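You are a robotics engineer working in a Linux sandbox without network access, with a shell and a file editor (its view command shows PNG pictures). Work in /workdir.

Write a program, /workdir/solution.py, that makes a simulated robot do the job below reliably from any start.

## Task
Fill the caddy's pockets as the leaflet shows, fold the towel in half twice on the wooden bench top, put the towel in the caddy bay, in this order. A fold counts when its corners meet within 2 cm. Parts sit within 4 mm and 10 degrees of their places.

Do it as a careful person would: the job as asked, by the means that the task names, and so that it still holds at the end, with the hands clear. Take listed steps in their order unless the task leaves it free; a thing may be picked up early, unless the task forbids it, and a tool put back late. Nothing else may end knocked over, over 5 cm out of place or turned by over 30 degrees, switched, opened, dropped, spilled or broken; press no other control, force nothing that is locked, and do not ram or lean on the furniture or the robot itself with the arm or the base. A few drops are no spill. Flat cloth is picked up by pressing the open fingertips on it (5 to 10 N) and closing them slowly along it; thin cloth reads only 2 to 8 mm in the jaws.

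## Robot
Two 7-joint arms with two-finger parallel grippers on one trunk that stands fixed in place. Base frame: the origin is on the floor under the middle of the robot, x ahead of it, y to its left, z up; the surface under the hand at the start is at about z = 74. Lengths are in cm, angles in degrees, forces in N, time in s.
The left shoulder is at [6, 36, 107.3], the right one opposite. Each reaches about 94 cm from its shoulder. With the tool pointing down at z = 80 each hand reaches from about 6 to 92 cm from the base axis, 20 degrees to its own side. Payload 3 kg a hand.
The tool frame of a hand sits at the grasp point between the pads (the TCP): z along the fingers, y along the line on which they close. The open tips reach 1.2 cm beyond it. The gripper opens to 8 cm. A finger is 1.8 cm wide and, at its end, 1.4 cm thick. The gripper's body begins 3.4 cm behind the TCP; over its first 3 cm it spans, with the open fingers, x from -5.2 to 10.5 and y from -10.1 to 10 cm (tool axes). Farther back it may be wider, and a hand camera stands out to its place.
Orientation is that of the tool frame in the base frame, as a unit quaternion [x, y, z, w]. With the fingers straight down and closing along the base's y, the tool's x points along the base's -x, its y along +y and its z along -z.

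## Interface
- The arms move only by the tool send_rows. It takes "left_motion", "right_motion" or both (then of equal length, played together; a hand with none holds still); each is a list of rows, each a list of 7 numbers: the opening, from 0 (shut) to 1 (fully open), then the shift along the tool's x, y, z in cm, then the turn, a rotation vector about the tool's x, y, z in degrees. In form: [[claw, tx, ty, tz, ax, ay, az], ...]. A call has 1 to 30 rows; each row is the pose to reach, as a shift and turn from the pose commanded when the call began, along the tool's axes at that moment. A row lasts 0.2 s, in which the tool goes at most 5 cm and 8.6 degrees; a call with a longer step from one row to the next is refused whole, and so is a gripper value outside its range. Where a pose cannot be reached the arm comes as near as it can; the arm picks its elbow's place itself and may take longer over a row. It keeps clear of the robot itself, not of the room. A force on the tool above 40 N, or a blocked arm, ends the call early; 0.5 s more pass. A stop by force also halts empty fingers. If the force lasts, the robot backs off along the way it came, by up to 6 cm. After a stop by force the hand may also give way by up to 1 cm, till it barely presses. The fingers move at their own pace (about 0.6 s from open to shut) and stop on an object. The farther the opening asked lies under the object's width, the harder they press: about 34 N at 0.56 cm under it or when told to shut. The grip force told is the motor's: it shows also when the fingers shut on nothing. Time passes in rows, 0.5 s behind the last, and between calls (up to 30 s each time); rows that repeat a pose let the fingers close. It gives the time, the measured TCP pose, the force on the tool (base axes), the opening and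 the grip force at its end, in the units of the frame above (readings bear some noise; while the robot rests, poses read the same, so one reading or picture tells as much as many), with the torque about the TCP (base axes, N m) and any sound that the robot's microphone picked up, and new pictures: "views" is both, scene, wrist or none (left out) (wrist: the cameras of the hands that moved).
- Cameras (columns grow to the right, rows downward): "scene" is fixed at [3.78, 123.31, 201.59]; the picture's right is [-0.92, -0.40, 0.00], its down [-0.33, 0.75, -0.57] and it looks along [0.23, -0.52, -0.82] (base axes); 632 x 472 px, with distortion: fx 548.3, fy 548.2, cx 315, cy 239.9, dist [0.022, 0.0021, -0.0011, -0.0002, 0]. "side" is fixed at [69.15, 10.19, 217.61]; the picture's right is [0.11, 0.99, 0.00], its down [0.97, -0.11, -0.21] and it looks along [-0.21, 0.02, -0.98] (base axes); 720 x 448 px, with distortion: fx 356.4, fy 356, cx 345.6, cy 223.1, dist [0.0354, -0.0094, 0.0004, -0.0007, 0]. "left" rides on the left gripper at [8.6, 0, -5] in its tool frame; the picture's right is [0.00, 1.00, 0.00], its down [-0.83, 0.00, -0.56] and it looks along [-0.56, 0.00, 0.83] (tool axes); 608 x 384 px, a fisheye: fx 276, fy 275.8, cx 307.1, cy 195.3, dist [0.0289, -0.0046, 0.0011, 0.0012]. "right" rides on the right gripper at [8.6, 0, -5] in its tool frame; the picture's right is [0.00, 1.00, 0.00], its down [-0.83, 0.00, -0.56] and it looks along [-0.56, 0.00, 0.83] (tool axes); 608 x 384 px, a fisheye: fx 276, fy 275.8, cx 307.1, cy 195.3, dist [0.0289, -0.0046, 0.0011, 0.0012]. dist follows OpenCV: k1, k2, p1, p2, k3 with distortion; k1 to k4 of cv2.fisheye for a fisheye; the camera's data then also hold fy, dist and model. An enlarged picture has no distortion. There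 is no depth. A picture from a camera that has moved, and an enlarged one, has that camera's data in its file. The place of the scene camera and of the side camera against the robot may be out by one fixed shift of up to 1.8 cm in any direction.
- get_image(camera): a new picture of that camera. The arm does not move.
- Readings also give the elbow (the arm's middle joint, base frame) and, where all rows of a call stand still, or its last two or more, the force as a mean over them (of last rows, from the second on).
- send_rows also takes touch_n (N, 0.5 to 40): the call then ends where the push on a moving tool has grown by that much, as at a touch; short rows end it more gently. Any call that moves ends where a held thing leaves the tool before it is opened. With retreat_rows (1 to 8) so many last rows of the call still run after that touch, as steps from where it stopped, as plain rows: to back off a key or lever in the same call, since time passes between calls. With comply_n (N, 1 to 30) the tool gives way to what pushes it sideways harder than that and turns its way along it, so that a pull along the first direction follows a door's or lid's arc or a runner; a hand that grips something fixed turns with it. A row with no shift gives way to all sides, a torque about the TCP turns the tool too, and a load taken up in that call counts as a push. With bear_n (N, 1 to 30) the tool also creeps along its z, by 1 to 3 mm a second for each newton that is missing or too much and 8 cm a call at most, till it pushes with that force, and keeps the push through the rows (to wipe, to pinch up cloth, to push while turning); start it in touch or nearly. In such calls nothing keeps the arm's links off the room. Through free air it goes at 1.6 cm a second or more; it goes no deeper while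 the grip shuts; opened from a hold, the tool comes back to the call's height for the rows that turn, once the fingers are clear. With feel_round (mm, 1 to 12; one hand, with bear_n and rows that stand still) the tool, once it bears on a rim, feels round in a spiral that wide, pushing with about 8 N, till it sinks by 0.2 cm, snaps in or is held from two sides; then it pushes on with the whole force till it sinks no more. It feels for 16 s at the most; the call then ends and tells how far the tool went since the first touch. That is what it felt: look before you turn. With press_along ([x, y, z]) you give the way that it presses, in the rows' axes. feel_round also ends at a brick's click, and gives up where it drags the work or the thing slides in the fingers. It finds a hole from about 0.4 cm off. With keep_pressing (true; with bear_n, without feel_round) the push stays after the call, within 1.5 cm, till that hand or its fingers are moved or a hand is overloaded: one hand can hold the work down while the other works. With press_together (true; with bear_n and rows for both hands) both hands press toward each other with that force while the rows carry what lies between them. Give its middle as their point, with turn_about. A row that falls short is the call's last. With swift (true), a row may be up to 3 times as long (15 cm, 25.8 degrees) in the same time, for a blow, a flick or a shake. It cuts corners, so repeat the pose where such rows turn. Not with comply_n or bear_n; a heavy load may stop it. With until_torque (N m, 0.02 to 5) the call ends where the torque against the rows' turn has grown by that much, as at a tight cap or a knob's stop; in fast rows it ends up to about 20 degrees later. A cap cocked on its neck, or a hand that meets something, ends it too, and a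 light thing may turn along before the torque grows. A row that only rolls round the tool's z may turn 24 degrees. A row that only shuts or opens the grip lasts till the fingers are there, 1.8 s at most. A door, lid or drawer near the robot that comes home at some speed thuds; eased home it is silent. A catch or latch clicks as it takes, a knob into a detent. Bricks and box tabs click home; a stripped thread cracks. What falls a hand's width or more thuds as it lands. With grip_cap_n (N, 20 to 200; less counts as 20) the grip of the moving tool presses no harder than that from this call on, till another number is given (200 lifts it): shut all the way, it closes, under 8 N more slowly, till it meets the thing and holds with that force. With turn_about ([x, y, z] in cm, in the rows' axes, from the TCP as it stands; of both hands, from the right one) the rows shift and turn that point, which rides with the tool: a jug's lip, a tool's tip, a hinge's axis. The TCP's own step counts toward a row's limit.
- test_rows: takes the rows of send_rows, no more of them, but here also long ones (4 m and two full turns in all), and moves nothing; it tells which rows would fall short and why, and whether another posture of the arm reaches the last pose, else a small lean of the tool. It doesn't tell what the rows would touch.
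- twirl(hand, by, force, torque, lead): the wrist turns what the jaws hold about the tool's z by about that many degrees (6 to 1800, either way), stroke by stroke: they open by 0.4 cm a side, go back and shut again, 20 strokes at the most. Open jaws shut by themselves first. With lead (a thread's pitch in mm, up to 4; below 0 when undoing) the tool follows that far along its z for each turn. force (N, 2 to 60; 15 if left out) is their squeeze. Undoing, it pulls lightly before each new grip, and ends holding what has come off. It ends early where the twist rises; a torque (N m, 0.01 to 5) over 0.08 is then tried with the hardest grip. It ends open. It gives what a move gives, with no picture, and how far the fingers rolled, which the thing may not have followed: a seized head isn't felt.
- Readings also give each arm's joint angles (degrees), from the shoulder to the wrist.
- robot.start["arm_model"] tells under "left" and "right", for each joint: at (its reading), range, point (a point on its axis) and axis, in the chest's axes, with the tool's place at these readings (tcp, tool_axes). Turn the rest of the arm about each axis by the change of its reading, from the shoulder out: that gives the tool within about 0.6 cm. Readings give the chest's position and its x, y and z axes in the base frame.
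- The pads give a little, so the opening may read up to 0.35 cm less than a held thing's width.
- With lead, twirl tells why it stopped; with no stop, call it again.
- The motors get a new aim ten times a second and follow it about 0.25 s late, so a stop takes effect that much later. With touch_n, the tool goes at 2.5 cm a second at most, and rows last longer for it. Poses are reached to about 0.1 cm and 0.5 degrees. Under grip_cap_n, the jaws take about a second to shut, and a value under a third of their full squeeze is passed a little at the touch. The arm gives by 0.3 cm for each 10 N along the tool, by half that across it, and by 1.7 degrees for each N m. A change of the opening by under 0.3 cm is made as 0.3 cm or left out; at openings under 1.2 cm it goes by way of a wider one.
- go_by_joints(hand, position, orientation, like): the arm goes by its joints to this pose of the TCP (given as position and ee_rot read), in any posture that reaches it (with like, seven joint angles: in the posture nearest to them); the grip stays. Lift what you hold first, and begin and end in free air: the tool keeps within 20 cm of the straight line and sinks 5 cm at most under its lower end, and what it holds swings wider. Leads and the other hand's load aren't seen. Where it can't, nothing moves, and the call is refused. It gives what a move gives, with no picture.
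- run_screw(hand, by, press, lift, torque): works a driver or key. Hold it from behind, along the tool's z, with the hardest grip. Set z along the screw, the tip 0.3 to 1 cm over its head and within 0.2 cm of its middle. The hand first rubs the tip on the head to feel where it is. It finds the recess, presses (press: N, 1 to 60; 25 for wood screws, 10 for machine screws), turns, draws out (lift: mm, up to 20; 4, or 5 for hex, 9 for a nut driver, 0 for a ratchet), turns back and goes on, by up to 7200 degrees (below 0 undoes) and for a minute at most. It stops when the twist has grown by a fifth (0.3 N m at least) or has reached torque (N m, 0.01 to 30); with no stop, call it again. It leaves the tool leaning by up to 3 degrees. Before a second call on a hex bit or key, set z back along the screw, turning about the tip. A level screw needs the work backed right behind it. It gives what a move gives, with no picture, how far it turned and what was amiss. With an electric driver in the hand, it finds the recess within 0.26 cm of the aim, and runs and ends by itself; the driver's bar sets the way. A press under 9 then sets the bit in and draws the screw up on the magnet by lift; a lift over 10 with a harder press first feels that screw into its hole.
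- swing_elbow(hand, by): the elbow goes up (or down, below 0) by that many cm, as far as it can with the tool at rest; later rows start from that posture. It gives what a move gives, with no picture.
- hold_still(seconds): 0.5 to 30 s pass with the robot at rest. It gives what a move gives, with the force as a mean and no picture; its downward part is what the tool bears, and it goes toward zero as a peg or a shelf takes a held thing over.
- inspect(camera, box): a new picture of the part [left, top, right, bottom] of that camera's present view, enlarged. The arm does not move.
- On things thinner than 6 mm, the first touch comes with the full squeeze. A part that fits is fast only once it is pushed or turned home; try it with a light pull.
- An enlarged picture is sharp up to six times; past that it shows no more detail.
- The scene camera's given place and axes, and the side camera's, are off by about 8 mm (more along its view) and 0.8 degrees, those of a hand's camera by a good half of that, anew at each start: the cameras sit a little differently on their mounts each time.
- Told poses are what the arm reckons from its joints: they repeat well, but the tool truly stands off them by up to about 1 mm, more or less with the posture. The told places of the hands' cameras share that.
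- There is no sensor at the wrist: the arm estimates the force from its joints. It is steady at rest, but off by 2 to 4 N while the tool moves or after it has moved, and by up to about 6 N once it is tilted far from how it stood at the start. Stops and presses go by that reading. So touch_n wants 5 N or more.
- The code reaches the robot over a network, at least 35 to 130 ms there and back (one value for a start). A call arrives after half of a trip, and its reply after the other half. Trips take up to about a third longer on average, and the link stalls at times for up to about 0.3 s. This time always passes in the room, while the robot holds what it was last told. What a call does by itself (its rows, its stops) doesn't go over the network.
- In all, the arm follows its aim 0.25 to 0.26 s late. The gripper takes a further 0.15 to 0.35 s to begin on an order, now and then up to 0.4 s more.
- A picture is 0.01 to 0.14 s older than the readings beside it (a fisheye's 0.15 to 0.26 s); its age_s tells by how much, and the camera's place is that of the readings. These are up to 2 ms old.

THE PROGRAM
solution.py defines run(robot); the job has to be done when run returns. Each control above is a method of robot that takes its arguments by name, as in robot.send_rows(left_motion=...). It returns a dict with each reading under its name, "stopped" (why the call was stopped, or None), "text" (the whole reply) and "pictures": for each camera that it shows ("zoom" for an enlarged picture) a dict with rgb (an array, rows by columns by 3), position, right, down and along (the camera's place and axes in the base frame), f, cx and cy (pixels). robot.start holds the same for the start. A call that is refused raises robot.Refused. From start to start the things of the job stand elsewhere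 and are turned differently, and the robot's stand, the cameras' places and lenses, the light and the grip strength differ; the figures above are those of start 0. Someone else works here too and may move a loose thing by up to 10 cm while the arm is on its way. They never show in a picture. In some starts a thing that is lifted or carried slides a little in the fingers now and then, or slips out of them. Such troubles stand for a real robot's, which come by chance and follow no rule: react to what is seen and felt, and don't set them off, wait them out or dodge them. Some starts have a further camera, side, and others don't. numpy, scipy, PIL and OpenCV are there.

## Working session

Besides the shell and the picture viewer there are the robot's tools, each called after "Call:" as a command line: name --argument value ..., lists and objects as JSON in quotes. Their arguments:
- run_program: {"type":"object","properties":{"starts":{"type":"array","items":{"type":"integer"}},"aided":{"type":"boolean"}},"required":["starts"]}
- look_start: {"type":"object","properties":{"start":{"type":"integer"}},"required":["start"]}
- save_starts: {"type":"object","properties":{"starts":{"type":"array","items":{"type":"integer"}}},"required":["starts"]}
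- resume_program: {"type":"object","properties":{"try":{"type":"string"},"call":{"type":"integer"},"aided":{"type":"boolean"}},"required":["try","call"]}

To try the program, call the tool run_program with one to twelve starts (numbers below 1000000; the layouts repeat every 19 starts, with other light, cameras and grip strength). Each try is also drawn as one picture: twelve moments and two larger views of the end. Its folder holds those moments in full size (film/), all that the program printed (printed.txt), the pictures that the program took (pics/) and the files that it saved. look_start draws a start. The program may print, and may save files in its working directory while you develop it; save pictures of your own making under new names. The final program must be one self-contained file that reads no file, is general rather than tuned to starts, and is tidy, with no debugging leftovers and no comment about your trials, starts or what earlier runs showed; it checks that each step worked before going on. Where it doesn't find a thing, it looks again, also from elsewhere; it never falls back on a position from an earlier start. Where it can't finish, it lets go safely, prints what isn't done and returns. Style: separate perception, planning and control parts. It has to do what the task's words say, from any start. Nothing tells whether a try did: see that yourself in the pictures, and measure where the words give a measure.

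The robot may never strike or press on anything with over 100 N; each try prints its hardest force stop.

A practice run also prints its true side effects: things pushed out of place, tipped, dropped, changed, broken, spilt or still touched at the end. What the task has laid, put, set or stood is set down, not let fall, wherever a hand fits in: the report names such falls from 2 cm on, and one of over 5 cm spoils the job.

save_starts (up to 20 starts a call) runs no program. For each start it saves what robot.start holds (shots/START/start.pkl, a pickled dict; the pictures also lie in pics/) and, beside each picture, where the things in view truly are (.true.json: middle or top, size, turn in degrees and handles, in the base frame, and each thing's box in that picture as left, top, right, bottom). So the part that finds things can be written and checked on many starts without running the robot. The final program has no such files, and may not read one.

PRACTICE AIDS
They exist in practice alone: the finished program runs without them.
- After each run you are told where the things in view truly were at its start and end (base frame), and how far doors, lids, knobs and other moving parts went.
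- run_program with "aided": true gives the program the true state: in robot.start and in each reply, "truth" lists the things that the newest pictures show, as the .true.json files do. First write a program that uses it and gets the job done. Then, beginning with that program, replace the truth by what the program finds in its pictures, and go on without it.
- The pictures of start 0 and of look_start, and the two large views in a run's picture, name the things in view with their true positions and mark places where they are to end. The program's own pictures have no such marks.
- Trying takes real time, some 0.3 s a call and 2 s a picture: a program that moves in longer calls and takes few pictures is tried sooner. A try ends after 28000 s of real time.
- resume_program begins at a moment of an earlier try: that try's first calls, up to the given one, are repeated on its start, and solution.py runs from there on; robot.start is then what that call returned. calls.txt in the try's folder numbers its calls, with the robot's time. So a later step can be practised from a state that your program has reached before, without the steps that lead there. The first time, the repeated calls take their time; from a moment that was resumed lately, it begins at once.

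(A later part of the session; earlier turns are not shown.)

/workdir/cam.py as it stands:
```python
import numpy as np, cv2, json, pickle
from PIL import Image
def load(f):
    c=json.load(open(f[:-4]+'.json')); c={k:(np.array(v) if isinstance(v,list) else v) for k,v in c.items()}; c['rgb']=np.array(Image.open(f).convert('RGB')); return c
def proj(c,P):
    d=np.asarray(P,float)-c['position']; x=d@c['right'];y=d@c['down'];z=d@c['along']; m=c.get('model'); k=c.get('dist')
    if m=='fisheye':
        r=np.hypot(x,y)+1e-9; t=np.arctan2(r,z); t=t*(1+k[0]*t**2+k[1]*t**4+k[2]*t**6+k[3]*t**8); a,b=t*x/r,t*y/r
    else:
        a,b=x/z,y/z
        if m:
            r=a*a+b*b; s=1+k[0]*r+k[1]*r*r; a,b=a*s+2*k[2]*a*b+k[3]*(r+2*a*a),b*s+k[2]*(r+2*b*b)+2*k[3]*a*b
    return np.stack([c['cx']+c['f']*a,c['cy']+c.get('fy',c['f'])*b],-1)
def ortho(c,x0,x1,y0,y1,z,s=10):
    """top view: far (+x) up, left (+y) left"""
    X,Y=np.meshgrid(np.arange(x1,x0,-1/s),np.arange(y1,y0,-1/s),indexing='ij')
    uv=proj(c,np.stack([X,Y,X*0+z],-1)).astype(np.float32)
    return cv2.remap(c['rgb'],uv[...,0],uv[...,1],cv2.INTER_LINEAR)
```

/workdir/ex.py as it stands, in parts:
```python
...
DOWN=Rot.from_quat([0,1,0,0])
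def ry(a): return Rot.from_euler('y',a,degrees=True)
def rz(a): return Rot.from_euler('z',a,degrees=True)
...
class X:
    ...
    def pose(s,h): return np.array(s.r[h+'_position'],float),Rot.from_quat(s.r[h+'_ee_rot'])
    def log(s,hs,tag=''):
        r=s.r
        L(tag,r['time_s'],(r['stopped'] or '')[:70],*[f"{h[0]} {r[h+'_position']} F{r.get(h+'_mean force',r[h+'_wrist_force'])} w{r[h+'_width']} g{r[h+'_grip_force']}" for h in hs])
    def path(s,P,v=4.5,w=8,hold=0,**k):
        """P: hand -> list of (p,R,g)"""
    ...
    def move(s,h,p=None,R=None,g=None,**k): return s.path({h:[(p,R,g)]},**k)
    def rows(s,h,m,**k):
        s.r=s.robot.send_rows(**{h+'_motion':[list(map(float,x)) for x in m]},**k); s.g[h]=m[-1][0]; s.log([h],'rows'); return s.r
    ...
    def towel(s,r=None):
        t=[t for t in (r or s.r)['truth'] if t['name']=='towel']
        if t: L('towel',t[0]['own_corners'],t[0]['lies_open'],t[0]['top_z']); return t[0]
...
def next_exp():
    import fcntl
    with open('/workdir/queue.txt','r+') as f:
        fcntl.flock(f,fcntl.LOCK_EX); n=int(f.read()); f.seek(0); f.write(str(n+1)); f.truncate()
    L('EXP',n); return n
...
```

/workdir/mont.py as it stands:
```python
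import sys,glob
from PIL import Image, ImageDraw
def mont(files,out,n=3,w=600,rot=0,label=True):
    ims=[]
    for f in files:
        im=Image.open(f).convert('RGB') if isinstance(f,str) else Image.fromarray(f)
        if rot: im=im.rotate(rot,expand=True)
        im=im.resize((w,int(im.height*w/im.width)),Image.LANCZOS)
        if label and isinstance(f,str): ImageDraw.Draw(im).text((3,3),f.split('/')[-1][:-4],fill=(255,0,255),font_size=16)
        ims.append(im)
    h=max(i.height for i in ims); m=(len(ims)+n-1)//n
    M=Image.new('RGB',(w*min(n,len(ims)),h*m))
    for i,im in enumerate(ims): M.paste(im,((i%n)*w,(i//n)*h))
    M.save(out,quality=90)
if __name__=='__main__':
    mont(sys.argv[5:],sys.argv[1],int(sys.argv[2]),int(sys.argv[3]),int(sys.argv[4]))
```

View /workdir/v/a.jpg

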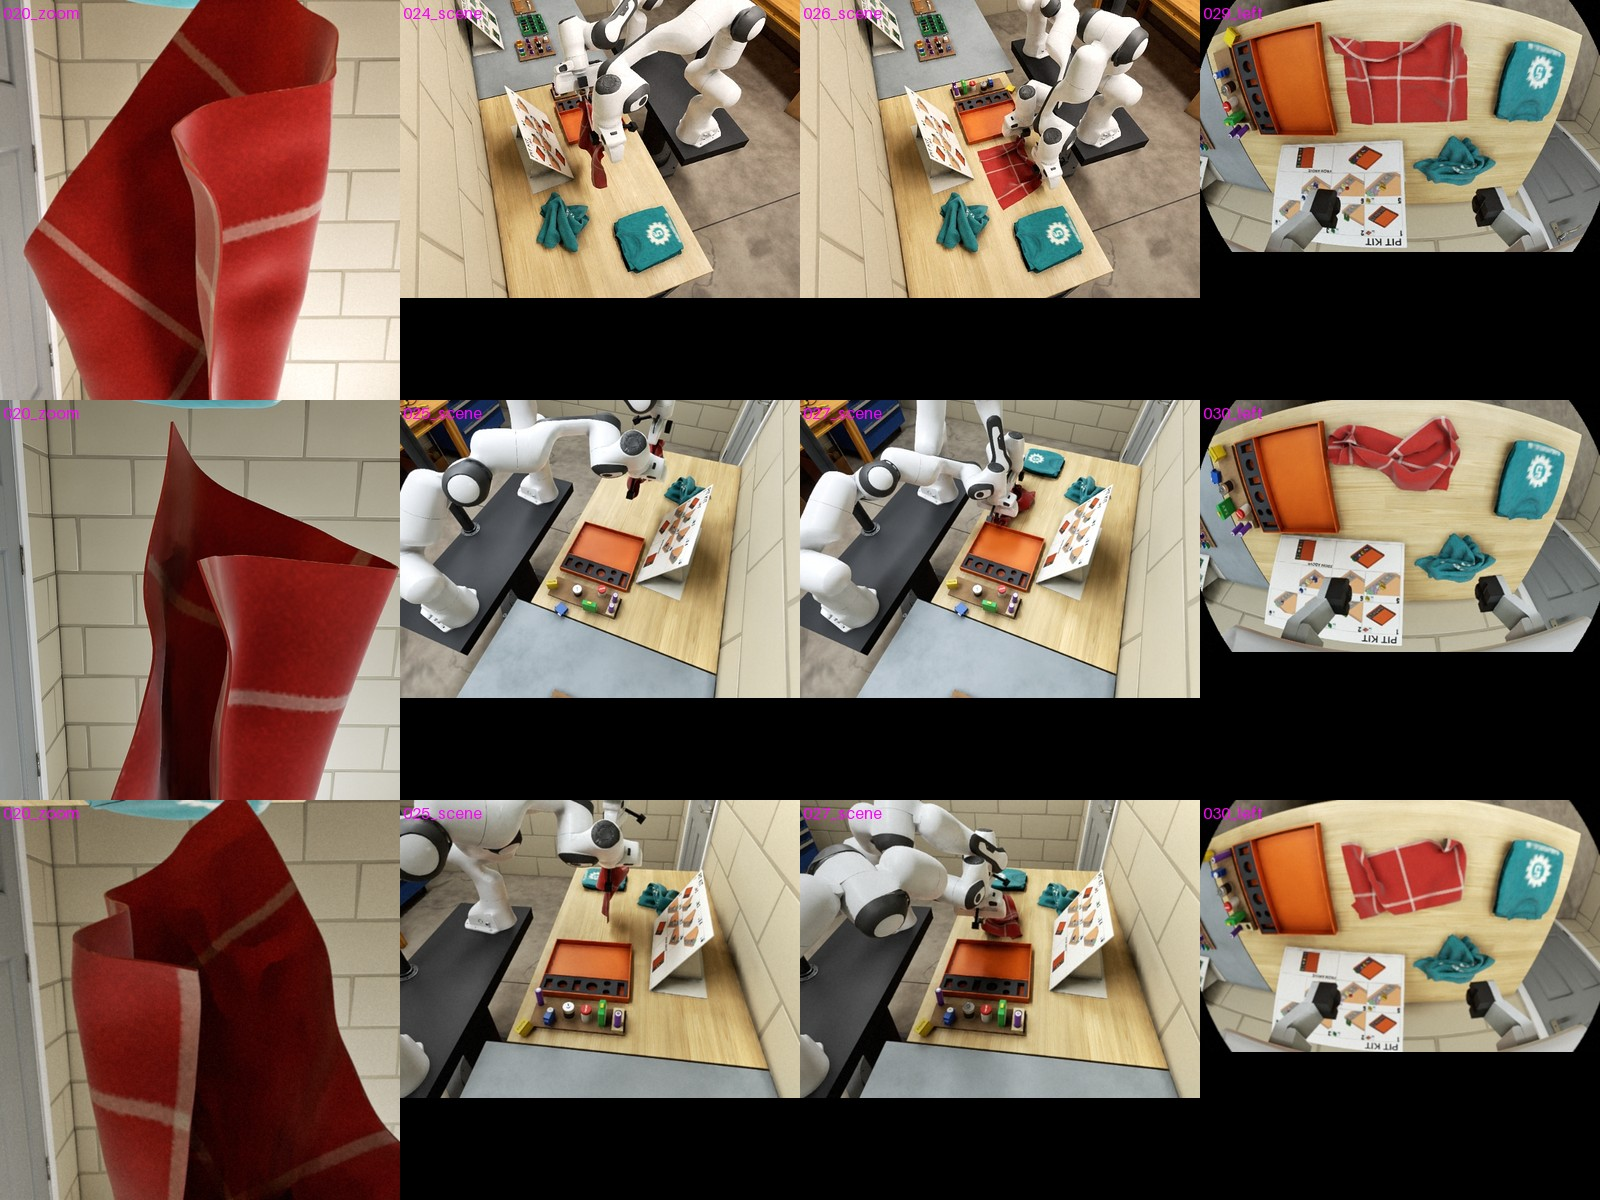

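```bash
cd /workdir
cat >> ex.py <<'E'
def U(v):
    v=np.array([v[0],v[1],0.]); return v/np.linalg.norm(v)
def sw(x,jobs,F=7,n=7):
    """jobs: hand -> (edge point, outward dir, depth, margin, yaw hint)"""
    A={}
    for h,(e,d,dep,mar,hint) in jobs.items():
        d=U(d); yaw=np.degrees(np.arctan2(d[1],d[0]))-90; yaw=hint+(yaw-hint+90)%180-90
        R=rz(yaw)*DOWN; w=dep+mar; p=np.array([e[0],e[1],0])+d*(mar-w/2); A[h]=(p,R,w,np.sign(R.apply([0,1,0])@d),yaw)
    x.path({h:[(a[0]+[0,0,85],a[1],a[2]/8)] for h,a in A.items()})
    x.path({h:[(a[0]+[0,0,76.6],a[1],None)] for h,a in A.items()},v=3)
    x.path({h:[(a[0]+[0,0,75.45],a[1],None)] for h,a in A.items()},v=.6)
    m={h+'_motion':[[float(v) for v in r] for r in [[w/8,0,0,0,0,0,0]]*3+[[w/8*(1-i/n),0,-s*w/2*i/n,0,0,0,0] for i in range(1,n+1)]+[[0,0,-s*w/2,0,0,0,0]]] for h,(p,R,w,s,_) in A.items()}
    x.r=x.robot.send_rows(**m,bear_n=F); x.log(list(A),'sweep')
    for h in A: x.g[h]=0
    if x.r['stopped']: x.path({h:[(None,None,0)] for h in A},hold=2)
    return {h:a[4] for h,a in A.items()}
def release(x,dirs,w=4.5,up=8):
    x.path({h:[(x.pose(h)[0]+np.array(d)*w/2*i/4,None,w/8*i/4) for i in range(1,5)] for h,d in dirs.items()},hold=1)
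    x.path({h:[(x.pose(h)[0]+[0,0,up],None,None)] for h in dirs},v=2.5)
E
cat > solution.py <<'E'
import sys; sys.path.insert(0,'/workdir')
from ex import *
def run(robot):
    x=X(robot)
    def corners(cam='left'): return np.array(x.towel(robot.get_image(camera=cam))['own_corners'])
    def look():
        x.path({'left':[([44,45,108],rz(-90)*DOWN,1)],'right':[([38,5,100],rz(90)*DOWN,1)]}); return corners()
    x.move('right',[38,5,100],rz(90)*DOWN,1)
    C=look()
    sw(x,{'left':(C[3]+[0,-1.2,0],[-1,0],3.3,1,-90),'right':(C[0]+[0,1.4,0],[-1,0],3.3,1,90)})
    corners()
    x.path({'left':[([45,55,85],None,None),([60,57,102],None,None)],'right':[([45,27,85],None,None),([60,27,102],rz(90)*ry(-15)*DOWN,None)]},v=3,views='both'); corners()
    x.path({'left':[([56,57,100],None,None),([37,57,79],None,None),([36,57,76.2],None,None)],'right':[([56,27,100],None,None),([37,27,79],rz(90)*DOWN,None),([36,27,76.2],None,None)]},v=2,views='both'); corners()
    release(x,{'left':[-1,0,0],'right':[-1,0,0]})
    C=look()
    sw(x,{'left':(C[3]+[0,-1.2,0],[-1,0],3.3,1,-90),'right':(C[0]+[0,1.2,0],[-1,0],3.3,1,90)})
    corners()
    l,r=x.pose('left')[0],x.pose('right')[0]
    def both(pts,**k): x.path({'left':[([a,l[1],b],None,None) for a,b in pts],'right':[([a,r[1],b],None,None) for a,b in pts]},**k)
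    both([(l[0]+3,82),(48,92),(48,101),(34,101)],v=3,hold=3,views='both'); corners()
    both([(37,98.5),(50,86)],v=2,hold=1,views='both'); C=corners()
    bx=(C[1][0]+C[2][0])/2
    both([(bx+12,84),(bx+5,80)],v=2,views='both'); C=corners()
    x.path({'left':[([C[2][0]+3.3,C[2][1]-1.2,76.6],None,None)],'right':[([C[1][0]+3.3,C[1][1]+1.2,76.6],None,None)]},v=1.5,views='both'); corners()
    release(x,{'left':[-1,0,0],'right':[-1,0,0]})
    C=look()
E
```

```text
(no output)
```

Call:
resume_program --try "006_start1" --call 25 --aided true

```text
start 1: the program ran to its end; ended at 109 s after 33 calls; force stops 0; side effects: none; picture: runs/011_start1/film.png
truly, at the start (base frame, cm): spare servo middle [42.7, -13.2, 77.2], turned -90.0 degrees; grease pot middle [53.1, -13.2, 77.6], turned -90.0 degrees; fuse case middle [33.2, -6.3, 75.1], turned 42.0 degrees; spare motor middle [47.6, -10.3, 78.5], turned -105.0 degrees; purple cell middle [62.9, -11.0, 78.6], turned -90.0 degrees; purple cell middle [62.9, -15.4, 78.6], turned -90.0 degrees; battery pack middle [58.0, -13.2, 78.7], turned -90.0 degrees; towel middle [54.8, 45.4, 75.9], its own corners [[59.0, 45.1, 74.1], [61.9, 56.2, 74.1], [54.7, 58.2, 74.1], [41.8, 39.1, 74.1]], 31% lying open; wooden bench top top [67.5, 37.0, 74.0], turned 90.0 degrees; caddy bay top [50.5, 13.0, 74.6], turned -90.0 degrees; spares board middle [50.5, -13.2, 75.2], turned -90.0 degrees; pit caddy middle [50.5, 9.0, 75.5], turned -90.0 degrees; pit kit leaflet middle [79.9, 22.0, 87.3], turned -86.0 degrees
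truly, at the end (base frame, cm): spare servo middle [42.7, -13.2, 77.2], turned -90.0 degrees; grease pot middle [53.1, -13.2, 77.6], turned -90.0 degrees; fuse case middle [33.2, -6.3, 75.1], turned 42.0 degrees; spare motor middle [47.6, -10.3, 78.5], turned -105.0 degrees; purple cell middle [62.9, -11.0, 78.6], turned -90.0 degrees; purple cell middle [62.9, -15.4, 78.6], turned -90.0 degrees; battery pack middle [58.0, -13.2, 78.7], turned -90.0 degrees; towel middle [42.8, 43.7, 74.3], its own corners [[38.8, 24.3, 74.3], [37.3, 23.7, 74.1], [35.6, 63.2, 74.1], [36.2, 61.6, 75.4]], 49% lying open; wooden bench top top [67.5, 37.0, 74.0], turned 90.0 degrees; caddy bay top [50.5, 13.0, 74.6], turned -90.0 degrees; pit caddy middle [50.5, 9.0, 75.5], turned -90.0 degrees; spares board middle [50.5, -13.2, 75.2], turned -90.0 degrees
```

```bash
cd /workdir && cut -c1-220 runs/011_start1/log.txt; ls runs/011_start1/pics/*.png | xargs -n1 basename | tr '\n' ' '; python3 mont.py v/a.jpg 4 480 0 $(ls runs/011_start1/pics/*_left.png | awk 'NR==2||NR==3||NR==7||NR==8||NR==9||NR==11||NR==13||NR==15||NR==17||NR==18') $(ls runs/011_start1/pics/*_scene.png | tail -3 | head -2)
```

```text
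[2]  53.9  r [37.98, 4.94, 99.98] F[1.4, -0.6, 0.8] w7.95 g0.0
[5]  56.9  l [44.08, 45.04, 107.94] F[0.6, 0.8, 1.4] w8.0 g0.2 r [38.0, 5.02, 100.01] F[1.1, -1.7, 0.9] w7.95 g0.1
[6] towel [[38.6, 24.7, 74.6], [63.2, 27.8, 74.1], [62.0, 60.8, 74.1], [37.4, 53.3, 74.1]] 0.69 77.4
[8]  59.7  l [38.53, 52.06, 85.01] F[1.3, 1.2, 1.6] w4.3 g0.0 r [39.69, 26.17, 85.17] F[0.8, -1.1, 0.0] w4.25 g0.1
[14]  62.0  l [38.52, 52.11, 76.65] F[0.1, 0.7, 2.1] w4.3 g0.1 r [39.79, 26.1, 76.53] F[0.7, -0.1, 0.8] w4.25 g0.0
[18]  63.2  l [38.59, 52.09, 75.45] F[0.4, 1.0, 2.8] w4.3 g0.1 r [39.76, 26.09, 75.48] F[1.0, -0.1, 1.4] w4.25 g0.1
[28] sweep 66.6  l [40.67, 52.09, 75.43] F[-1.1, 0.2, 5.1] w0.25 g38.1 r [41.82, 26.28, 75.38] F[-2.1, -0.4, 8.5] w0.4 g4.5
[31] towel [[41.8, 24.7, 74.8], [63.1, 28.2, 74.1], [61.5, 61.3, 74.1], [39.1, 53.1, 77.6]] 0.72 77.6
[48]  69.8  l [60.04, 56.79, 101.92] F[-1.4, -3.0, 2.3] w0.25 g37.6 r [60.02, 27.06, 101.44] F[0.2, 3.5, 1.0] w0.25 g38.4
[50] towel [[60.1, 25.5, 100.5], [58.9, 29.9, 76.5], [59.3, 64.2, 78.5], [58.6, 57.8, 104.1]] 0.15 104.1
[70]  74.5  l [36.13, 57.03, 76.19] F[1.3, -6.8, 2.2] w0.25 g37.8 r [36.17, 26.99, 76.39] F[0.1, 5.0, 1.4] w0.25 g38.4
[72] towel [[36.1, 25.4, 75.8], [55.2, 26.3, 74.1], [53.2, 65.5, 74.1], [34.6, 58.1, 78.4]] 0.71 78.4
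[77]  76.4  l [33.82, 57.26, 76.13] F[-0.3, 0.2, 2.4] w4.55 g0.0 r [33.95, 26.78, 76.18] F[0.8, -1.6, 0.5] w4.45 g0.2
[79]  78.6  l [33.86, 57.2, 84.11] F[-0.3, 1.3, 1.0] w4.55 g0.1 r [33.93, 26.73, 84.18] F[0.6, -2.0, 0.0] w4.45 g0.0
[82]  80.6  l [43.97, 45.05, 108.06] F[1.4, 0.7, 2.2] w8.0 g0.1 r [37.95, 5.09, 99.98] F[1.0, -0.9, -0.7] w7.95 g0.0
[84] towel [[33.5, 25.8, 74.9], [55.3, 26.3, 74.1], [53.2, 65.5, 74.1], [31.0, 61.5, 75.2]] 0.8 76.6
[86]  83.7  l [32.2, 60.18, 84.91] F[0.1, 1.1, 2.0] w4.3 g0.1 r [34.69, 26.89, 85.09] F[0.9, -0.6, 0.7] w4.25 g0.0
[89]  85.6  l [32.04, 60.29, 76.59] F[-0.2, 1.2, 1.8] w4.3 g0.0 r [34.56, 27.08, 76.65] F[1.5, -0.9, -0.3] w4.25 g0.0
[93]  86.9  l [32.14, 60.25, 75.49] F[0.8, -0.4, 0.8] w4.3 g0.1 r [34.7, 27.02, 75.39] F[0.0, -0.5, 1.3] w4.25 g0.1
[102] sweep 89.7  l [34.24, 60.35, 75.39] F[-2.9, 0.2, 7.1] w0.25 g38.1 r [36.78, 27.06, 75.37] F[-1.7, -0.1, 6.2] w0.25 g35.1
[104] towel [[36.8, 26.0, 74.2], [55.6, 26.3, 74.1], [53.7, 65.6, 74.1], [34.2, 61.2, 75.4]] 0.77 76.5
[121]  94.3  l [34.13, 60.35, 100.78] F[0.47, -0.54, 1.14] w0.25 g38.4 r [34.14, 27.05, 100.67] F[0.28, -0.53, -0.46] w0.25 g35.1
[123] towel [[34.1, 26.0, 99.5], [30.2, 25.9, 77.3], [34.3, 63.6, 75.5], [34.1, 61.3, 100.8]] 0.18 101.3
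[134]  97.7  l [49.96, 60.35, 86.07] F[0.4, -0.3, 1.9] w0.25 g37.7 r [49.95, 26.99, 86.01] F[0.9, -0.5, 0.2] w0.25 g35.2
[135] towel [[49.9, 25.9, 84.9], [37.6, 24.1, 74.1], [35.8, 63.4, 74.1], [49.9, 61.3, 86.1]] 0.57 86.6
[143]  99.9  l [41.67, 60.38, 80.05] F[0.6, 1.3, 2.1] w0.25 g38.3 r [41.64, 27.06, 80.02] F[0.7, -0.7, 1.5] w0.25 g35.3
[145] towel [[41.7, 26.0, 78.8], [37.6, 24.1, 74.1], [35.8, 63.4, 74.1], [41.6, 61.3, 80.1]] 0.5 80.7
[151]  101.5  l [39.15, 61.9, 76.54] F[0.6, -8.0, 2.9] w0.25 g37.7 r [40.8, 25.67, 76.65] F[1.1, 7.3, 0.8] w0.25 g35.2
[152] towel [[40.8, 24.6, 75.5], [37.5, 24.1, 74.1], [35.4, 63.5, 74.1], [39.1, 62.8, 76.6]] 0.49 77.0
[159]  104.1  l [36.9, 62.17, 76.57] F[-1.0, -1.9, 1.2] w4.55 g0.0 r [38.75, 25.33, 76.48] F[0.4, -2.5, 1.3] w4.5 g0.1
[162]  106.4  l [36.97, 62.22, 84.54] F[-0.7, 0.5, 1.4] w4.55 g0.1 r [38.65, 25.35, 84.48] F[-0.3, -0.6, 0.0] w4.5 g0.0
[164]  109.3  l [44.04, 45.04, 107.99] F[-1.8, -0.2, 1.8] w8.0 g0.0 r [38.03, 4.91, 100.03] F[-0.3, -0.7, 0.2] w8.0 g0.1
[166] towel [[38.8, 24.3, 74.3], [37.3, 23.7, 74.1], [35.6, 63.2, 74.1], [36.2, 61.6, 75.4]] 0.49 76.2
035_left.png 038_left.png 045_left.png 046_left.png 046_right.png 046_scene.png 047_left.png 048_left.png 048_right.png 048_scene.png 049_left.png 054_left.png 060_left.png 061_left.png 061_right.png 061_scene.png 062_left.png 063_left.png 063_right.png 063_scene.png 064_left.png 065_left.png 065_right.png 065_scene.png 066_left.png 067_left.png 067_right.png 067_scene.png 068_left.png 073_left.png 
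```

View /workdir/v/a.jpg

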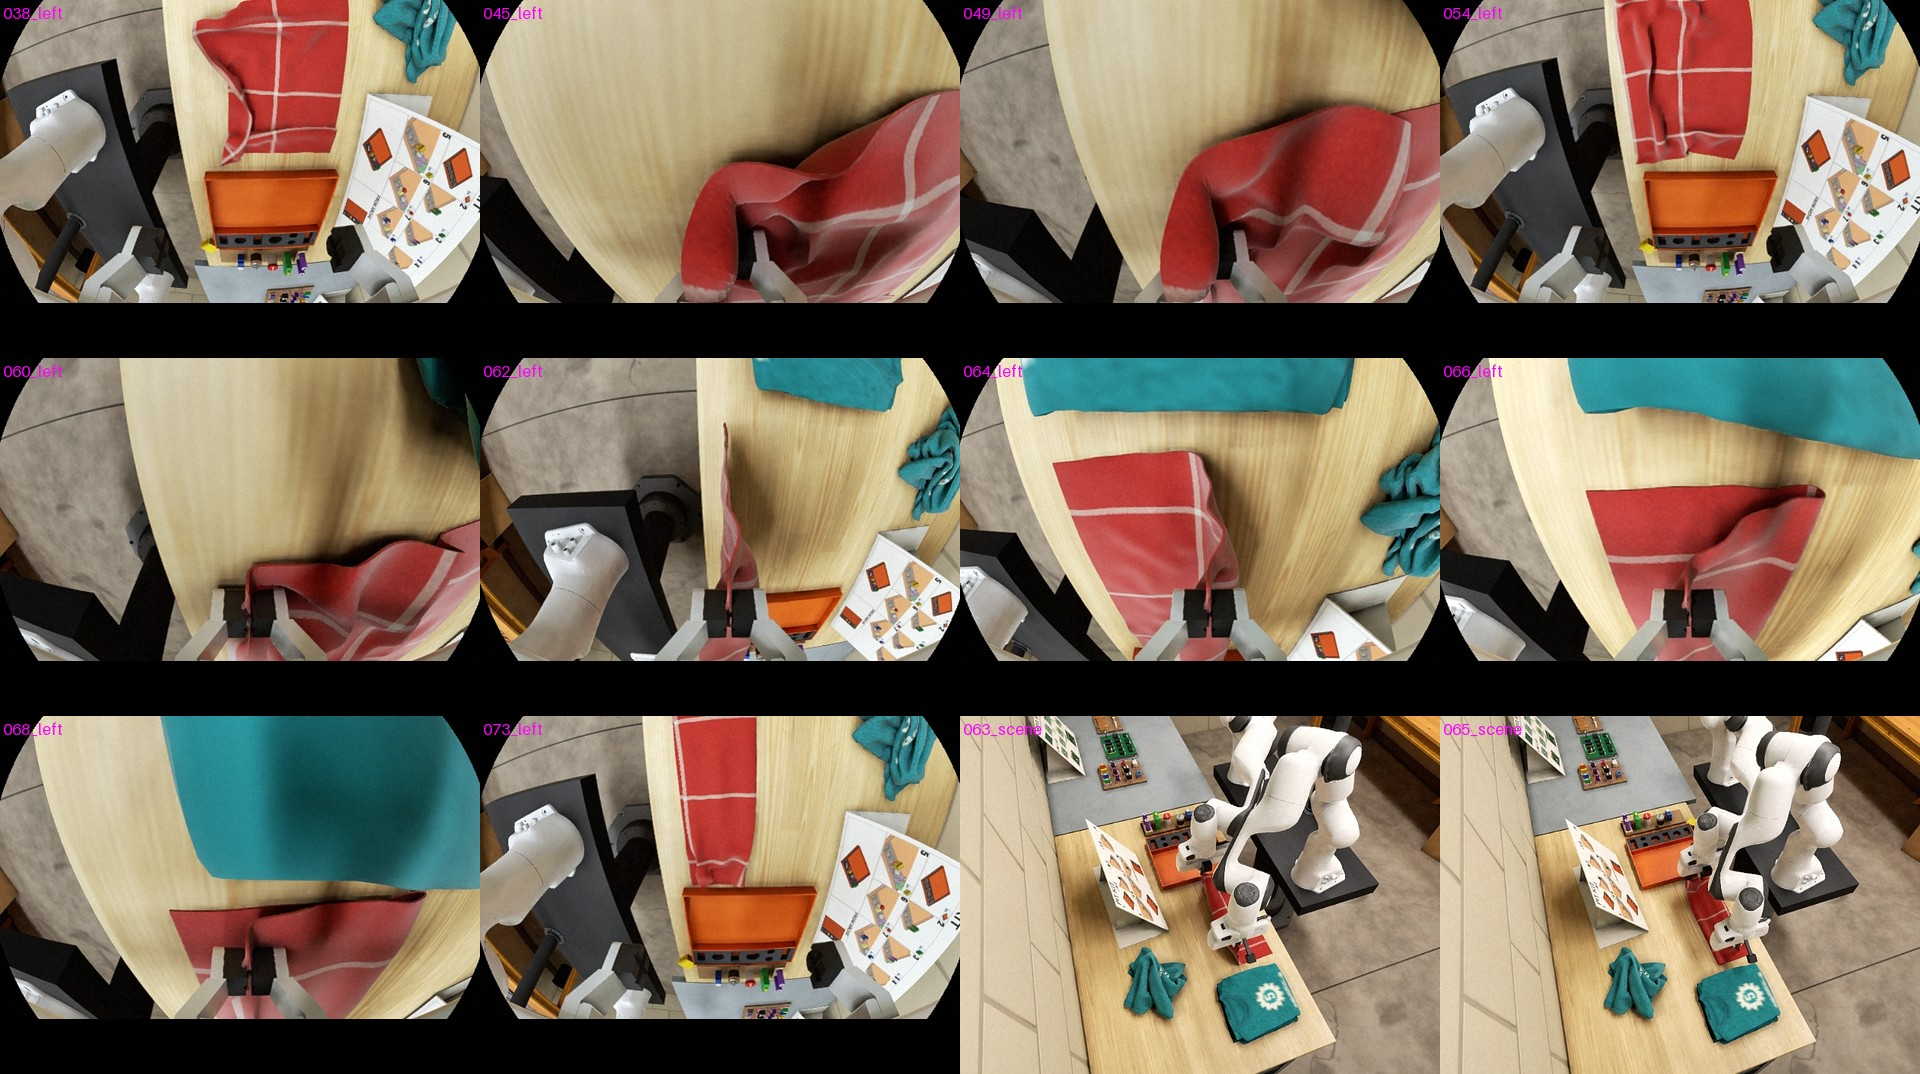

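```bash
cd /workdir && python3 - <<'E'
from cam import *
ims=[]
for n in('038','054','073'):
    c=load(f'runs/011_start1/pics/{n}_left.png'); ims.append(ortho(c,28,68,18,70,74,12))
Image.fromarray(np.hstack(ims)).save('v/a.png')
import json
print([t for t in json.load(open('shots/1/pics/000_scene.true.json'))['things'] if t['name']=='towel'])
E
```

```text
[{'name': 'towel', 'centre': [54.8, 45.4, 75.9], 'corners': [[41.8, 39.1, 74.1], [58.5, 38.3, 74.8], [61.9, 56.2, 74.1], [54.7, 58.2, 74.1]], 'top_z': 80.8, 'own_corners': [[59.0, 45.1, 74.1], [61.9, 56.2, 74.1], [54.7, 58.2, 74.1], [41.8, 39.1, 74.1]], 'lies_open': 0.31, 'box': [292, 250, 363, 319]}]
```

View /workdir/v/a.png

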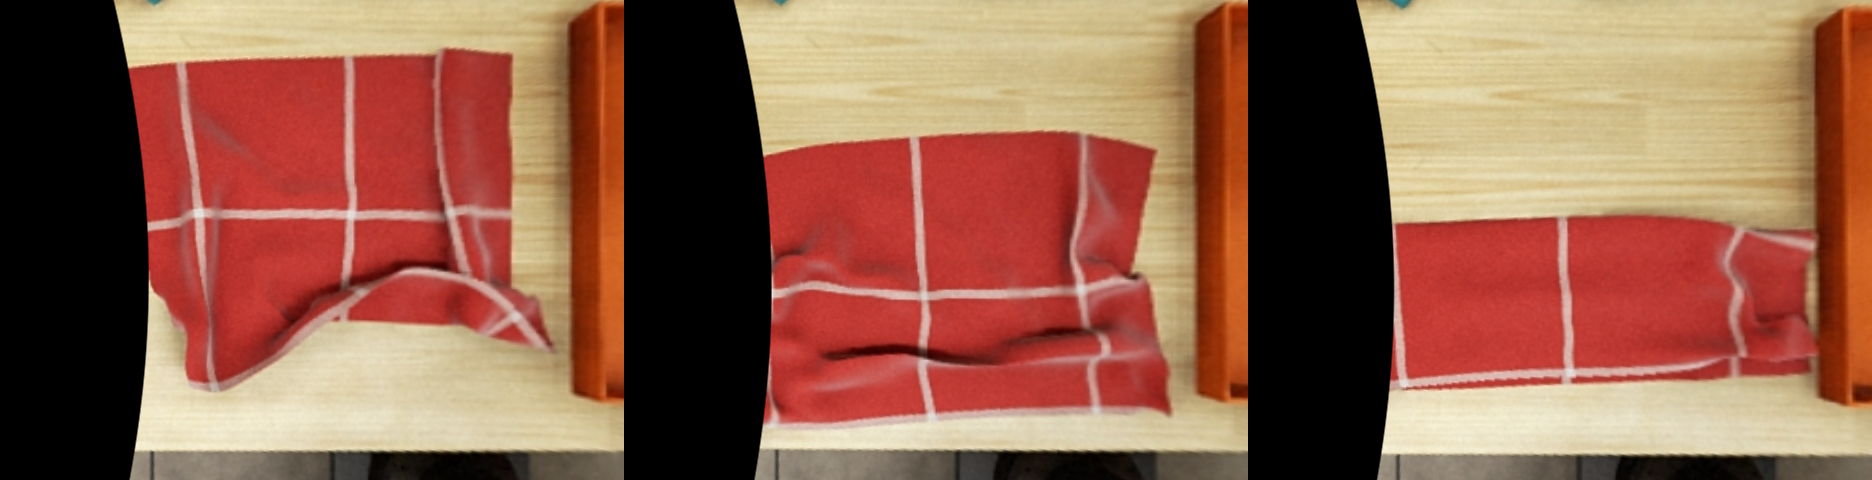

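```bash
cd /workdir
echo 0 > queue.txt
cat >> ex.py <<'E'
def sw1(x,h,e,d,dep=3.3,mar=1,hint=0,thick=0,F=7,n=7,z=75.45):
    d=U(d); yaw=np.degrees(np.arctan2(d[1],d[0]))-90; yaw=hint+(yaw-hint+90)%180-90
    w=dep+mar; R=Rot.from_rotvec(np.cross([0,0,1],d)*np.arctan2(thick,w))*rz(yaw)*DOWN; p=np.array([e[0],e[1],0])+d*(mar-w/2)
    x.move(h,p+[0,0,85],R,w/8); x.move(h,p+[0,0,77.2+thick/2],R,v=3); x.move(h,p+[0,0,z+thick/2],R,v=.6)
    t=R.inv().apply(-d*w/2-[0,0,thick/2])
    x.rows(h,[[w/8,0,0,0,0,0,0]]*3+[[w/8*(1-i/n),*(t*i/n),0,0,0] for i in range(1,n+1)]+[[0,*t,0,0,0]],bear_n=F)
    if x.r['stopped']: x.move(h,g=0,hold=2)
    return yaw
E
cat > solution.py <<'E'
import sys; sys.path.insert(0,'/workdir')
from ex import *
def run(robot):
    x=X(robot); e=next_exp(); h='left'
    def corners(cam='left'): return np.array(x.towel(robot.get_image(camera=cam))['own_corners'])
    def look():
        x.move(h,[44,50,108],rz(-90)*DOWN,1); return corners()
    x.move('right',[38,-20,100],rz(90)*DOWN,1)
    C=corners(); ins=[3.5,6.5,6.5][e]
    a=(C[2]+C[3])/2; b=(C[0]+C[1])/2
    sw1(x,h,[a[0]+ins,a[1]-.3],[0,1],dep=3.6,mar=1.6,hint=0,thick=.2); corners()
    p=x.pose(h)[0]; X0=b[0]+ins
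    if e<2:
        x.path({h:[([p[0],p[1]-2,80],DOWN,None),([p[0],p[1]-10,88],None,None),([X0,43,92],None,None),([X0,33,86],None,None),([X0,b[1]+3,79],None,None)]},v=2,hold=2); corners()
        x.move(h,[X0,b[1]+2.5,77],v=1.5); corners()
        release(x,{h:[0,-1,0]})
    else:
        x.path({h:[([p[0],p[1]-2,80],DOWN,None),([45,45,100],None,None),([40,45,115],rz(90)*DOWN,None)]},v=3,hold=3); corners()
        x.path({h:[([42,45,111],None,None),([62,45,93],None,None)]},v=2,hold=1); C=corners(); b=(C[0]+C[1])/2
        x.path({h:[([b[0]+16,b[1]+ins,88],None,None),([b[0]+5,b[1]+ins,80],None,None)]},v=2,hold=1); C=corners(); b=(C[0]+C[1])/2
        x.move(h,[b[0]+2.8,b[1]+ins,77],v=1.5); corners()
        release(x,{h:[-1,0,0]})
    C=look(); c=C.mean(0)
    sw1(x,h,[C[:,0].mean(),c[1]+[3.5,6,3.5][e]],[-1,0],dep=3.6,mar=1.8,hint=90,thick=.5); corners()
    p=x.pose(h)[0]
    if e<2:
        x.path({h:[(p+[2,0,6],rz(90)*DOWN,None),([45,30,96],None,None),([46,12,95],DOWN,None)]},v=3,hold=2,views='both'); corners()
        x.path({h:[([46,6,92],None,None),([46,17,78],None,None),([46,17.5,77.3],None,None)]},v=2); corners()
        release(x,{h:[0,1,0]},w=4)
    else:
        x.path({h:[(p+[2,0,6],rz(90)*DOWN,None),([48,35,100],None,None),([62,10,100],None,None)]},v=3,hold=2,views='both'); corners()
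        x.path({h:[([61,10,95],None,None),([43,10,78],None,None),([42,10,77.3],None,None)]},v=2); corners()
        release(x,{h:[-1,0,0]},w=4)
    x.move(h,[46,25,105],rz(-90)*DOWN,1); corners()
E
```

```text
(no output)
```

Call:
resume_program --try "011_start1" --call 58 --aided true

```text
start 1: the program ran to its end; ended at 161 s after 28 calls; force stops 0; side effects: none; picture: runs/012_start1/film.png
truly, at the start (base frame, cm): spare servo middle [42.7, -13.2, 77.2], turned -90.0 degrees; grease pot middle [53.1, -13.2, 77.6], turned -90.0 degrees; fuse case middle [33.2, -6.3, 75.1], turned 42.0 degrees; spare motor middle [47.6, -10.3, 78.5], turned -105.0 degrees; purple cell middle [62.9, -11.0, 78.6], turned -90.0 degrees; purple cell middle [62.9, -15.4, 78.6], turned -90.0 degrees; battery pack middle [58.0, -13.2, 78.7], turned -90.0 degrees; towel middle [54.8, 45.4, 75.9], its own corners [[59.0, 45.1, 74.1], [61.9, 56.2, 74.1], [54.7, 58.2, 74.1], [41.8, 39.1, 74.1]], 31% lying open; wooden bench top top [67.5, 37.0, 74.0], turned 90.0 degrees; caddy bay top [50.5, 13.0, 74.6], turned -90.0 degrees; spares board middle [50.5, -13.2, 75.2], turned -90.0 degrees; pit caddy middle [50.5, 9.0, 75.5], turned -90.0 degrees; pit kit leaflet middle [79.9, 22.0, 87.3], turned -86.0 degrees
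truly, at the end (base frame, cm): spare servo middle [42.7, -13.2, 77.2], turned -90.0 degrees; grease pot middle [53.1, -13.2, 77.6], turned -90.0 degrees; fuse case middle [33.0, -6.8, 75.1], turned 33.0 degrees; spare motor middle [47.6, -10.3, 78.5], turned -105.0 degrees; purple cell middle [62.9, -11.0, 78.6], turned -90.0 degrees; purple cell middle [62.9, -15.4, 78.6], turned -90.0 degrees; battery pack middle [58.0, -13.2, 78.7], turned -90.0 degrees; towel middle [49.5, 16.6, 75.9], its own corners [[43.6, 22.9, 74.9], [41.4, 22.2, 74.8], [41.3, 20.4, 78.7], [40.4, 23.4, 77.1]], 22% lying open; wooden bench top top [67.5, 37.0, 74.0], turned 90.0 degrees; caddy bay top [50.6, 13.2, 74.6], turned -90.0 degrees; spares board middle [50.5, -13.2, 75.2], turned -90.0 degrees; pit caddy middle [50.6, 9.2, 75.5], turned -90.0 degrees; pit kit leaflet middle [79.9, 22.0, 87.3], turned -86.0 degrees; processor module middle [57.1, -52.8, 76.4], turned -90.0 degrees
```

Call:
resume_program --try "011_start1" --call 58 --aided true

```text
start 1: the program ran to its end; ended at 157 s after 28 calls; force stops 0; side effects: none; picture: runs/013_start1/film.png
truly, at the start (base frame, cm): spare servo middle [42.7, -13.2, 77.2], turned -90.0 degrees; grease pot middle [53.1, -13.2, 77.6], turned -90.0 degrees; fuse case middle [33.2, -6.3, 75.1], turned 42.0 degrees; spare motor middle [47.6, -10.3, 78.5], turned -105.0 degrees; purple cell middle [62.9, -11.0, 78.6], turned -90.0 degrees; purple cell middle [62.9, -15.4, 78.6], turned -90.0 degrees; battery pack middle [58.0, -13.2, 78.7], turned -90.0 degrees; towel middle [54.8, 45.4, 75.9], its own corners [[59.0, 45.1, 74.1], [61.9, 56.2, 74.1], [54.7, 58.2, 74.1], [41.8, 39.1, 74.1]], 31%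 lying open; wooden bench top top [67.5, 37.0, 74.0], turned 90.0 degrees; caddy bay top [50.5, 13.0, 74.6], turned -90.0 degrees; spares board middle [50.5, -13.2, 75.2], turned -90.0 degrees; pit caddy middle [50.5, 9.0, 75.5], turned -90.0 degrees; pit kit leaflet middle [79.9, 22.0, 87.3], turned -86.0 degrees
truly, at the end (base frame, cm): spare servo middle [42.7, -13.2, 77.2], turned -90.0 degrees; grease pot middle [53.1, -13.2, 77.6], turned -90.0 degrees; fuse case middle [32.8, -6.9, 75.1], turned 33.0 degrees; spare motor middle [47.6, -10.3, 78.5], turned -105.0 degrees; purple cell middle [62.9, -11.0, 78.6], turned -90.0 degrees; purple cell middle [62.9, -15.4, 78.6], turned -90.0 degrees; battery pack middle [58.0, -13.2, 78.7], turned -90.0 degrees; towel middle [43.5, 32.9, 74.8], its own corners [[38.9, 24.5, 74.2], [37.3, 24.0, 74.1], [38.5, 22.5, 77.1], [38.4, 23.1, 75.8]], 26% lying open; wooden bench top top [67.5, 37.0, 74.0], turned 90.0 degrees; caddy bay top [50.7, 10.9, 74.6], turned -89.0 degrees; pit caddy middle [50.8, 7.0, 75.5], turned -89.0 degrees; spares board middle [50.5, -13.2, 75.2], turned -90.0 degrees; pit kit leaflet middle [79.9, 22.0, 87.3], turned -86.0 degrees; processor module middle [57.1, -52.8, 76.4], turned -90.0 degrees
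```

Call:
resume_program --try "011_start1" --call 58 --aided true

```text
start 1: the program ran to its end; ended at 173 s after 33 calls; force stops 0; side effects: none; picture: runs/014_start1/film.png
truly, at the start (base frame, cm): spare servo middle [42.7, -13.2, 77.2], turned -90.0 degrees; grease pot middle [53.1, -13.2, 77.6], turned -90.0 degrees; fuse case middle [33.2, -6.3, 75.1], turned 42.0 degrees; spare motor middle [47.6, -10.3, 78.5], turned -105.0 degrees; purple cell middle [62.9, -11.0, 78.6], turned -90.0 degrees; purple cell middle [62.9, -15.4, 78.6], turned -90.0 degrees; battery pack middle [58.0, -13.2, 78.7], turned -90.0 degrees; towel middle [54.8, 45.4, 75.9], its own corners [[59.0, 45.1, 74.1], [61.9, 56.2, 74.1], [54.7, 58.2, 74.1], [41.8, 39.1, 74.1]], 31% lying open; wooden bench top top [67.5, 37.0, 74.0], turned 90.0 degrees; caddy bay top [50.5, 13.0, 74.6], turned -90.0 degrees; spares board middle [50.5, -13.2, 75.2], turned -90.0 degrees; pit caddy middle [50.5, 9.0, 75.5], turned -90.0 degrees; pit kit leaflet middle [79.9, 22.0, 87.3], turned -86.0 degrees
truly, at the end (base frame, cm): spare servo middle [42.7, -13.2, 77.2], turned -90.0 degrees; grease pot middle [53.1, -13.2, 77.6], turned -90.0 degrees; fuse case middle [33.2, -6.3, 75.1], turned 42.0 degrees; spare motor middle [47.6, -10.3, 78.5], turned -105.0 degrees; purple cell middle [62.9, -11.0, 78.6], turned -90.0 degrees; purple cell middle [62.9, -15.4, 78.6], turned -90.0 degrees; battery pack middle [58.0, -13.2, 78.7], turned -90.0 degrees; towel middle [45.5, 46.8, 75.3], its own corners [[39.6, 37.6, 75.0], [37.4, 42.1, 74.1], [38.9, 40.7, 74.4], [40.2, 40.5, 75.6]], 24% lying open; wooden bench top top [67.5, 37.0, 74.0], turned 90.0 degrees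; caddy bay top [50.5, 13.0, 74.6], turned -90.0 degrees; spares board middle [50.5, -13.2, 75.2], turned -90.0 degrees; pit caddy middle [50.5, 9.0, 75.5], turned -90.0 degrees; pit kit leaflet middle [79.9, 22.0, 87.3], turned -86.0 degrees; processor module middle [57.1, -52.8, 76.4], turned -90.0 degrees
```

```bash
cd /workdir && for r in 012 013 014; do grep -E "towel|rows|EXP" runs/${r}_start1/log.txt | cut -c1-150; done; for r in 012 013 014; do ls runs/${r}_start1/pics/*_left.png | xargs -n1 basename | tr '\n' ' '; echo; done; python3 mont.py v/a.jpg 5 360 0 $(for r in 012 013 014; do ls runs/${r}_start1/pics/*_left.png | tail -n +3 | awk -v r=$r '(r!="014" && (NR<=5||NR==7||NR>=9|| NR==8)) || (r=="014" && NR<=7)'; done)
```

```text
[125] EXP 0
[129] towel [[38.8, 24.3, 74.3], [37.3, 23.7, 74.1], [35.6, 63.2, 74.1], [36.2, 61.6, 75.4]] 0.49 76.2
[141] rows 121.4  l [39.42, 58.48, 75.42] F[1.3, 2.4, 8.2] w0.8 g10.9
[142] towel [[38.8, 24.7, 74.3], [37.2, 23.9, 74.1], [35.8, 59.2, 74.8], [37.4, 58.3, 77.1]] 0.45 77.1
[168] towel [[38.8, 24.5, 74.3], [37.3, 23.9, 74.1], [37.8, 27.1, 78.2], [39.4, 26.9, 80.5]] 0.24 80.5
[173] towel [[38.6, 24.5, 74.3], [37.3, 23.9, 74.1], [37.9, 26.5, 76.4], [39.4, 26.5, 78.6]] 0.23 78.6
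[185] towel [[38.8, 24.4, 74.2], [37.3, 23.9, 74.1], [37.7, 24.6, 77.5], [38.7, 21.9, 75.5]] 0.24 78.1
[208] rows 145.6  l [41.74, 27.22, 75.77] F[-0.7, 0.9, 7.0] w0.8 g6.7
[210] towel [[40.0, 25.8, 74.3], [38.2, 24.1, 74.1], [42.8, 23.3, 76.6], [38.5, 23.4, 75.2]] 0.25 78.9
[238] towel [[43.6, 12.4, 92.9], [42.4, 24.9, 74.5], [40.9, 10.3, 94.9], [42.0, 14.9, 95.1]] 0.19 97.2
[254] towel [[43.6, 17.9, 75.7], [41.9, 20.0, 74.8], [42.1, 15.7, 78.3], [41.9, 20.3, 77.8]] 0.2 79.8
[267] towel [[43.6, 22.9, 74.9], [41.4, 22.2, 74.8], [41.3, 20.4, 78.7], [40.4, 23.4, 77.1]] 0.22 79.1
[1] EXP 1
[4] towel [[38.8, 24.3, 74.3], [37.3, 23.7, 74.1], [35.6, 63.2, 74.1], [36.2, 61.6, 75.4]] 0.49 76.2
[23] rows 121.6  l [42.45, 58.6, 75.41] F[1.3, 2.1, 8.4] w0.75 g6.8
[24] towel [[38.8, 24.8, 74.3], [37.3, 24.1, 74.1], [37.4, 61.9, 74.3], [36.9, 60.0, 76.1]] 0.46 77.1
[48] towel [[38.9, 24.7, 74.3], [37.3, 24.0, 74.1], [39.4, 30.2, 77.6], [38.6, 27.8, 79.5]] 0.24 80.5
[52] towel [[38.9, 24.5, 74.3], [37.3, 24.0, 74.1], [39.3, 29.5, 76.4], [39.5, 26.7, 78.7]] 0.24 79.3
[61] towel [[38.9, 24.5, 74.2], [37.3, 24.0, 74.1], [38.5, 22.5, 77.1], [38.4, 23.1, 75.8]] 0.26 77.2
[70] rows 145.2  l [42.15, 30.76, 85.37] F[-0.1, -0.2, 0.9] w0.0 g29.9
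[71] towel [[38.9, 24.5, 74.2], [37.3, 24.0, 74.1], [38.5, 22.5, 77.1], [38.4, 23.1, 75.8]] 0.26 77.2
[76] towel [[38.9, 24.5, 74.2], [37.3, 24.0, 74.1], [38.5, 22.5, 77.1], [38.4, 23.1, 75.8]] 0.26 77.2
[81] towel [[38.9, 24.5, 74.2], [37.3, 24.0, 74.1], [38.5, 22.5, 77.1], [38.4, 23.1, 75.8]] 0.26 77.2
[87] towel [[38.9, 24.5, 74.2], [37.3, 24.0, 74.1], [38.5, 22.5, 77.1], [38.4, 23.1, 75.8]] 0.26 77.2
[1] EXP 2
[4] towel [[38.8, 24.3, 74.3], [37.3, 23.7, 74.1], [35.6, 63.2, 74.1], [36.2, 61.6, 75.4]] 0.49 76.2
[18] rows 121.4  l [42.48, 58.63, 75.42] F[1.0, 1.0, 8.5] w0.65 g16.3
[20] towel [[38.8, 24.9, 74.3], [37.3, 24.1, 74.1], [37.3, 61.9, 74.1], [36.9, 60.2, 76.1]] 0.45 77.1
[42] towel [[38.9, 38.5, 77.2], [39.6, 39.7, 76.3], [37.5, 39.4, 112.7], [39.2, 38.9, 114.8]] 0.04 115.2
[58] towel [[41.5, 38.0, 75.4], [39.5, 41.4, 74.1], [59.1, 40.0, 91.1], [60.9, 39.4, 93.2]] 0.29 93.5
[72] towel [[41.3, 38.0, 75.3], [39.5, 42.3, 74.1], [43.3, 40.5, 77.8], [44.7, 40.3, 79.9]] 0.24 80.7
[77] towel [[40.9, 37.7, 75.0], [39.1, 42.4, 74.1], [40.9, 41.2, 74.7], [42.2, 40.8, 76.8]] 0.23 78.4
[90] towel [[39.6, 37.6, 75.0], [37.4, 42.1, 74.1], [38.9, 40.7, 74.4], [40.2, 40.5, 75.6]] 0.24 78.1
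[97] rows 155.1  l [43.16, 45.48, 86.14] F[-0.6, 0.4, 2.6] w0.0 g27.1
[99] towel [[39.6, 37.6, 75.0], [37.4, 42.1, 74.1], [38.9, 40.7, 74.4], [40.2, 40.5, 75.6]] 0.24 78.1
[103] towel [[39.6, 37.6, 75.0], [37.4, 42.1, 74.1], [38.9, 40.7, 74.4], [40.2, 40.5, 75.6]] 0.24 78.1
[111] towel [[39.6, 37.6, 75.0], [37.4, 42.1, 74.1], [38.9, 40.7, 74.4], [40.2, 40.5, 75.6]] 0.24 78.1
[117] towel [[39.6, 37.6, 75.0], [37.4, 42.1, 74.1], [38.9, 40.7, 74.4], [40.2, 40.5, 75.6]] 0.24 78.1
077_left.png 080_left.png 086_left.png 089_left.png 091_left.png 096_left.png 102_left.png 103_left.png 104_left.png 106_left.png 111_left.png 
078_left.png 080_left.png 086_left.png 089_left.png 091_left.png 096_left.png 102_left.png 103_left.png 104_left.png 106_left.png 111_left.png 
078_left.png 080_left.png 086_left.png 089_left.png 091_left.png 094_left.png 096_left.png 101_left.png 107_left.png 108_left.png 109_left.png 113_left.png 117_left.png 
```

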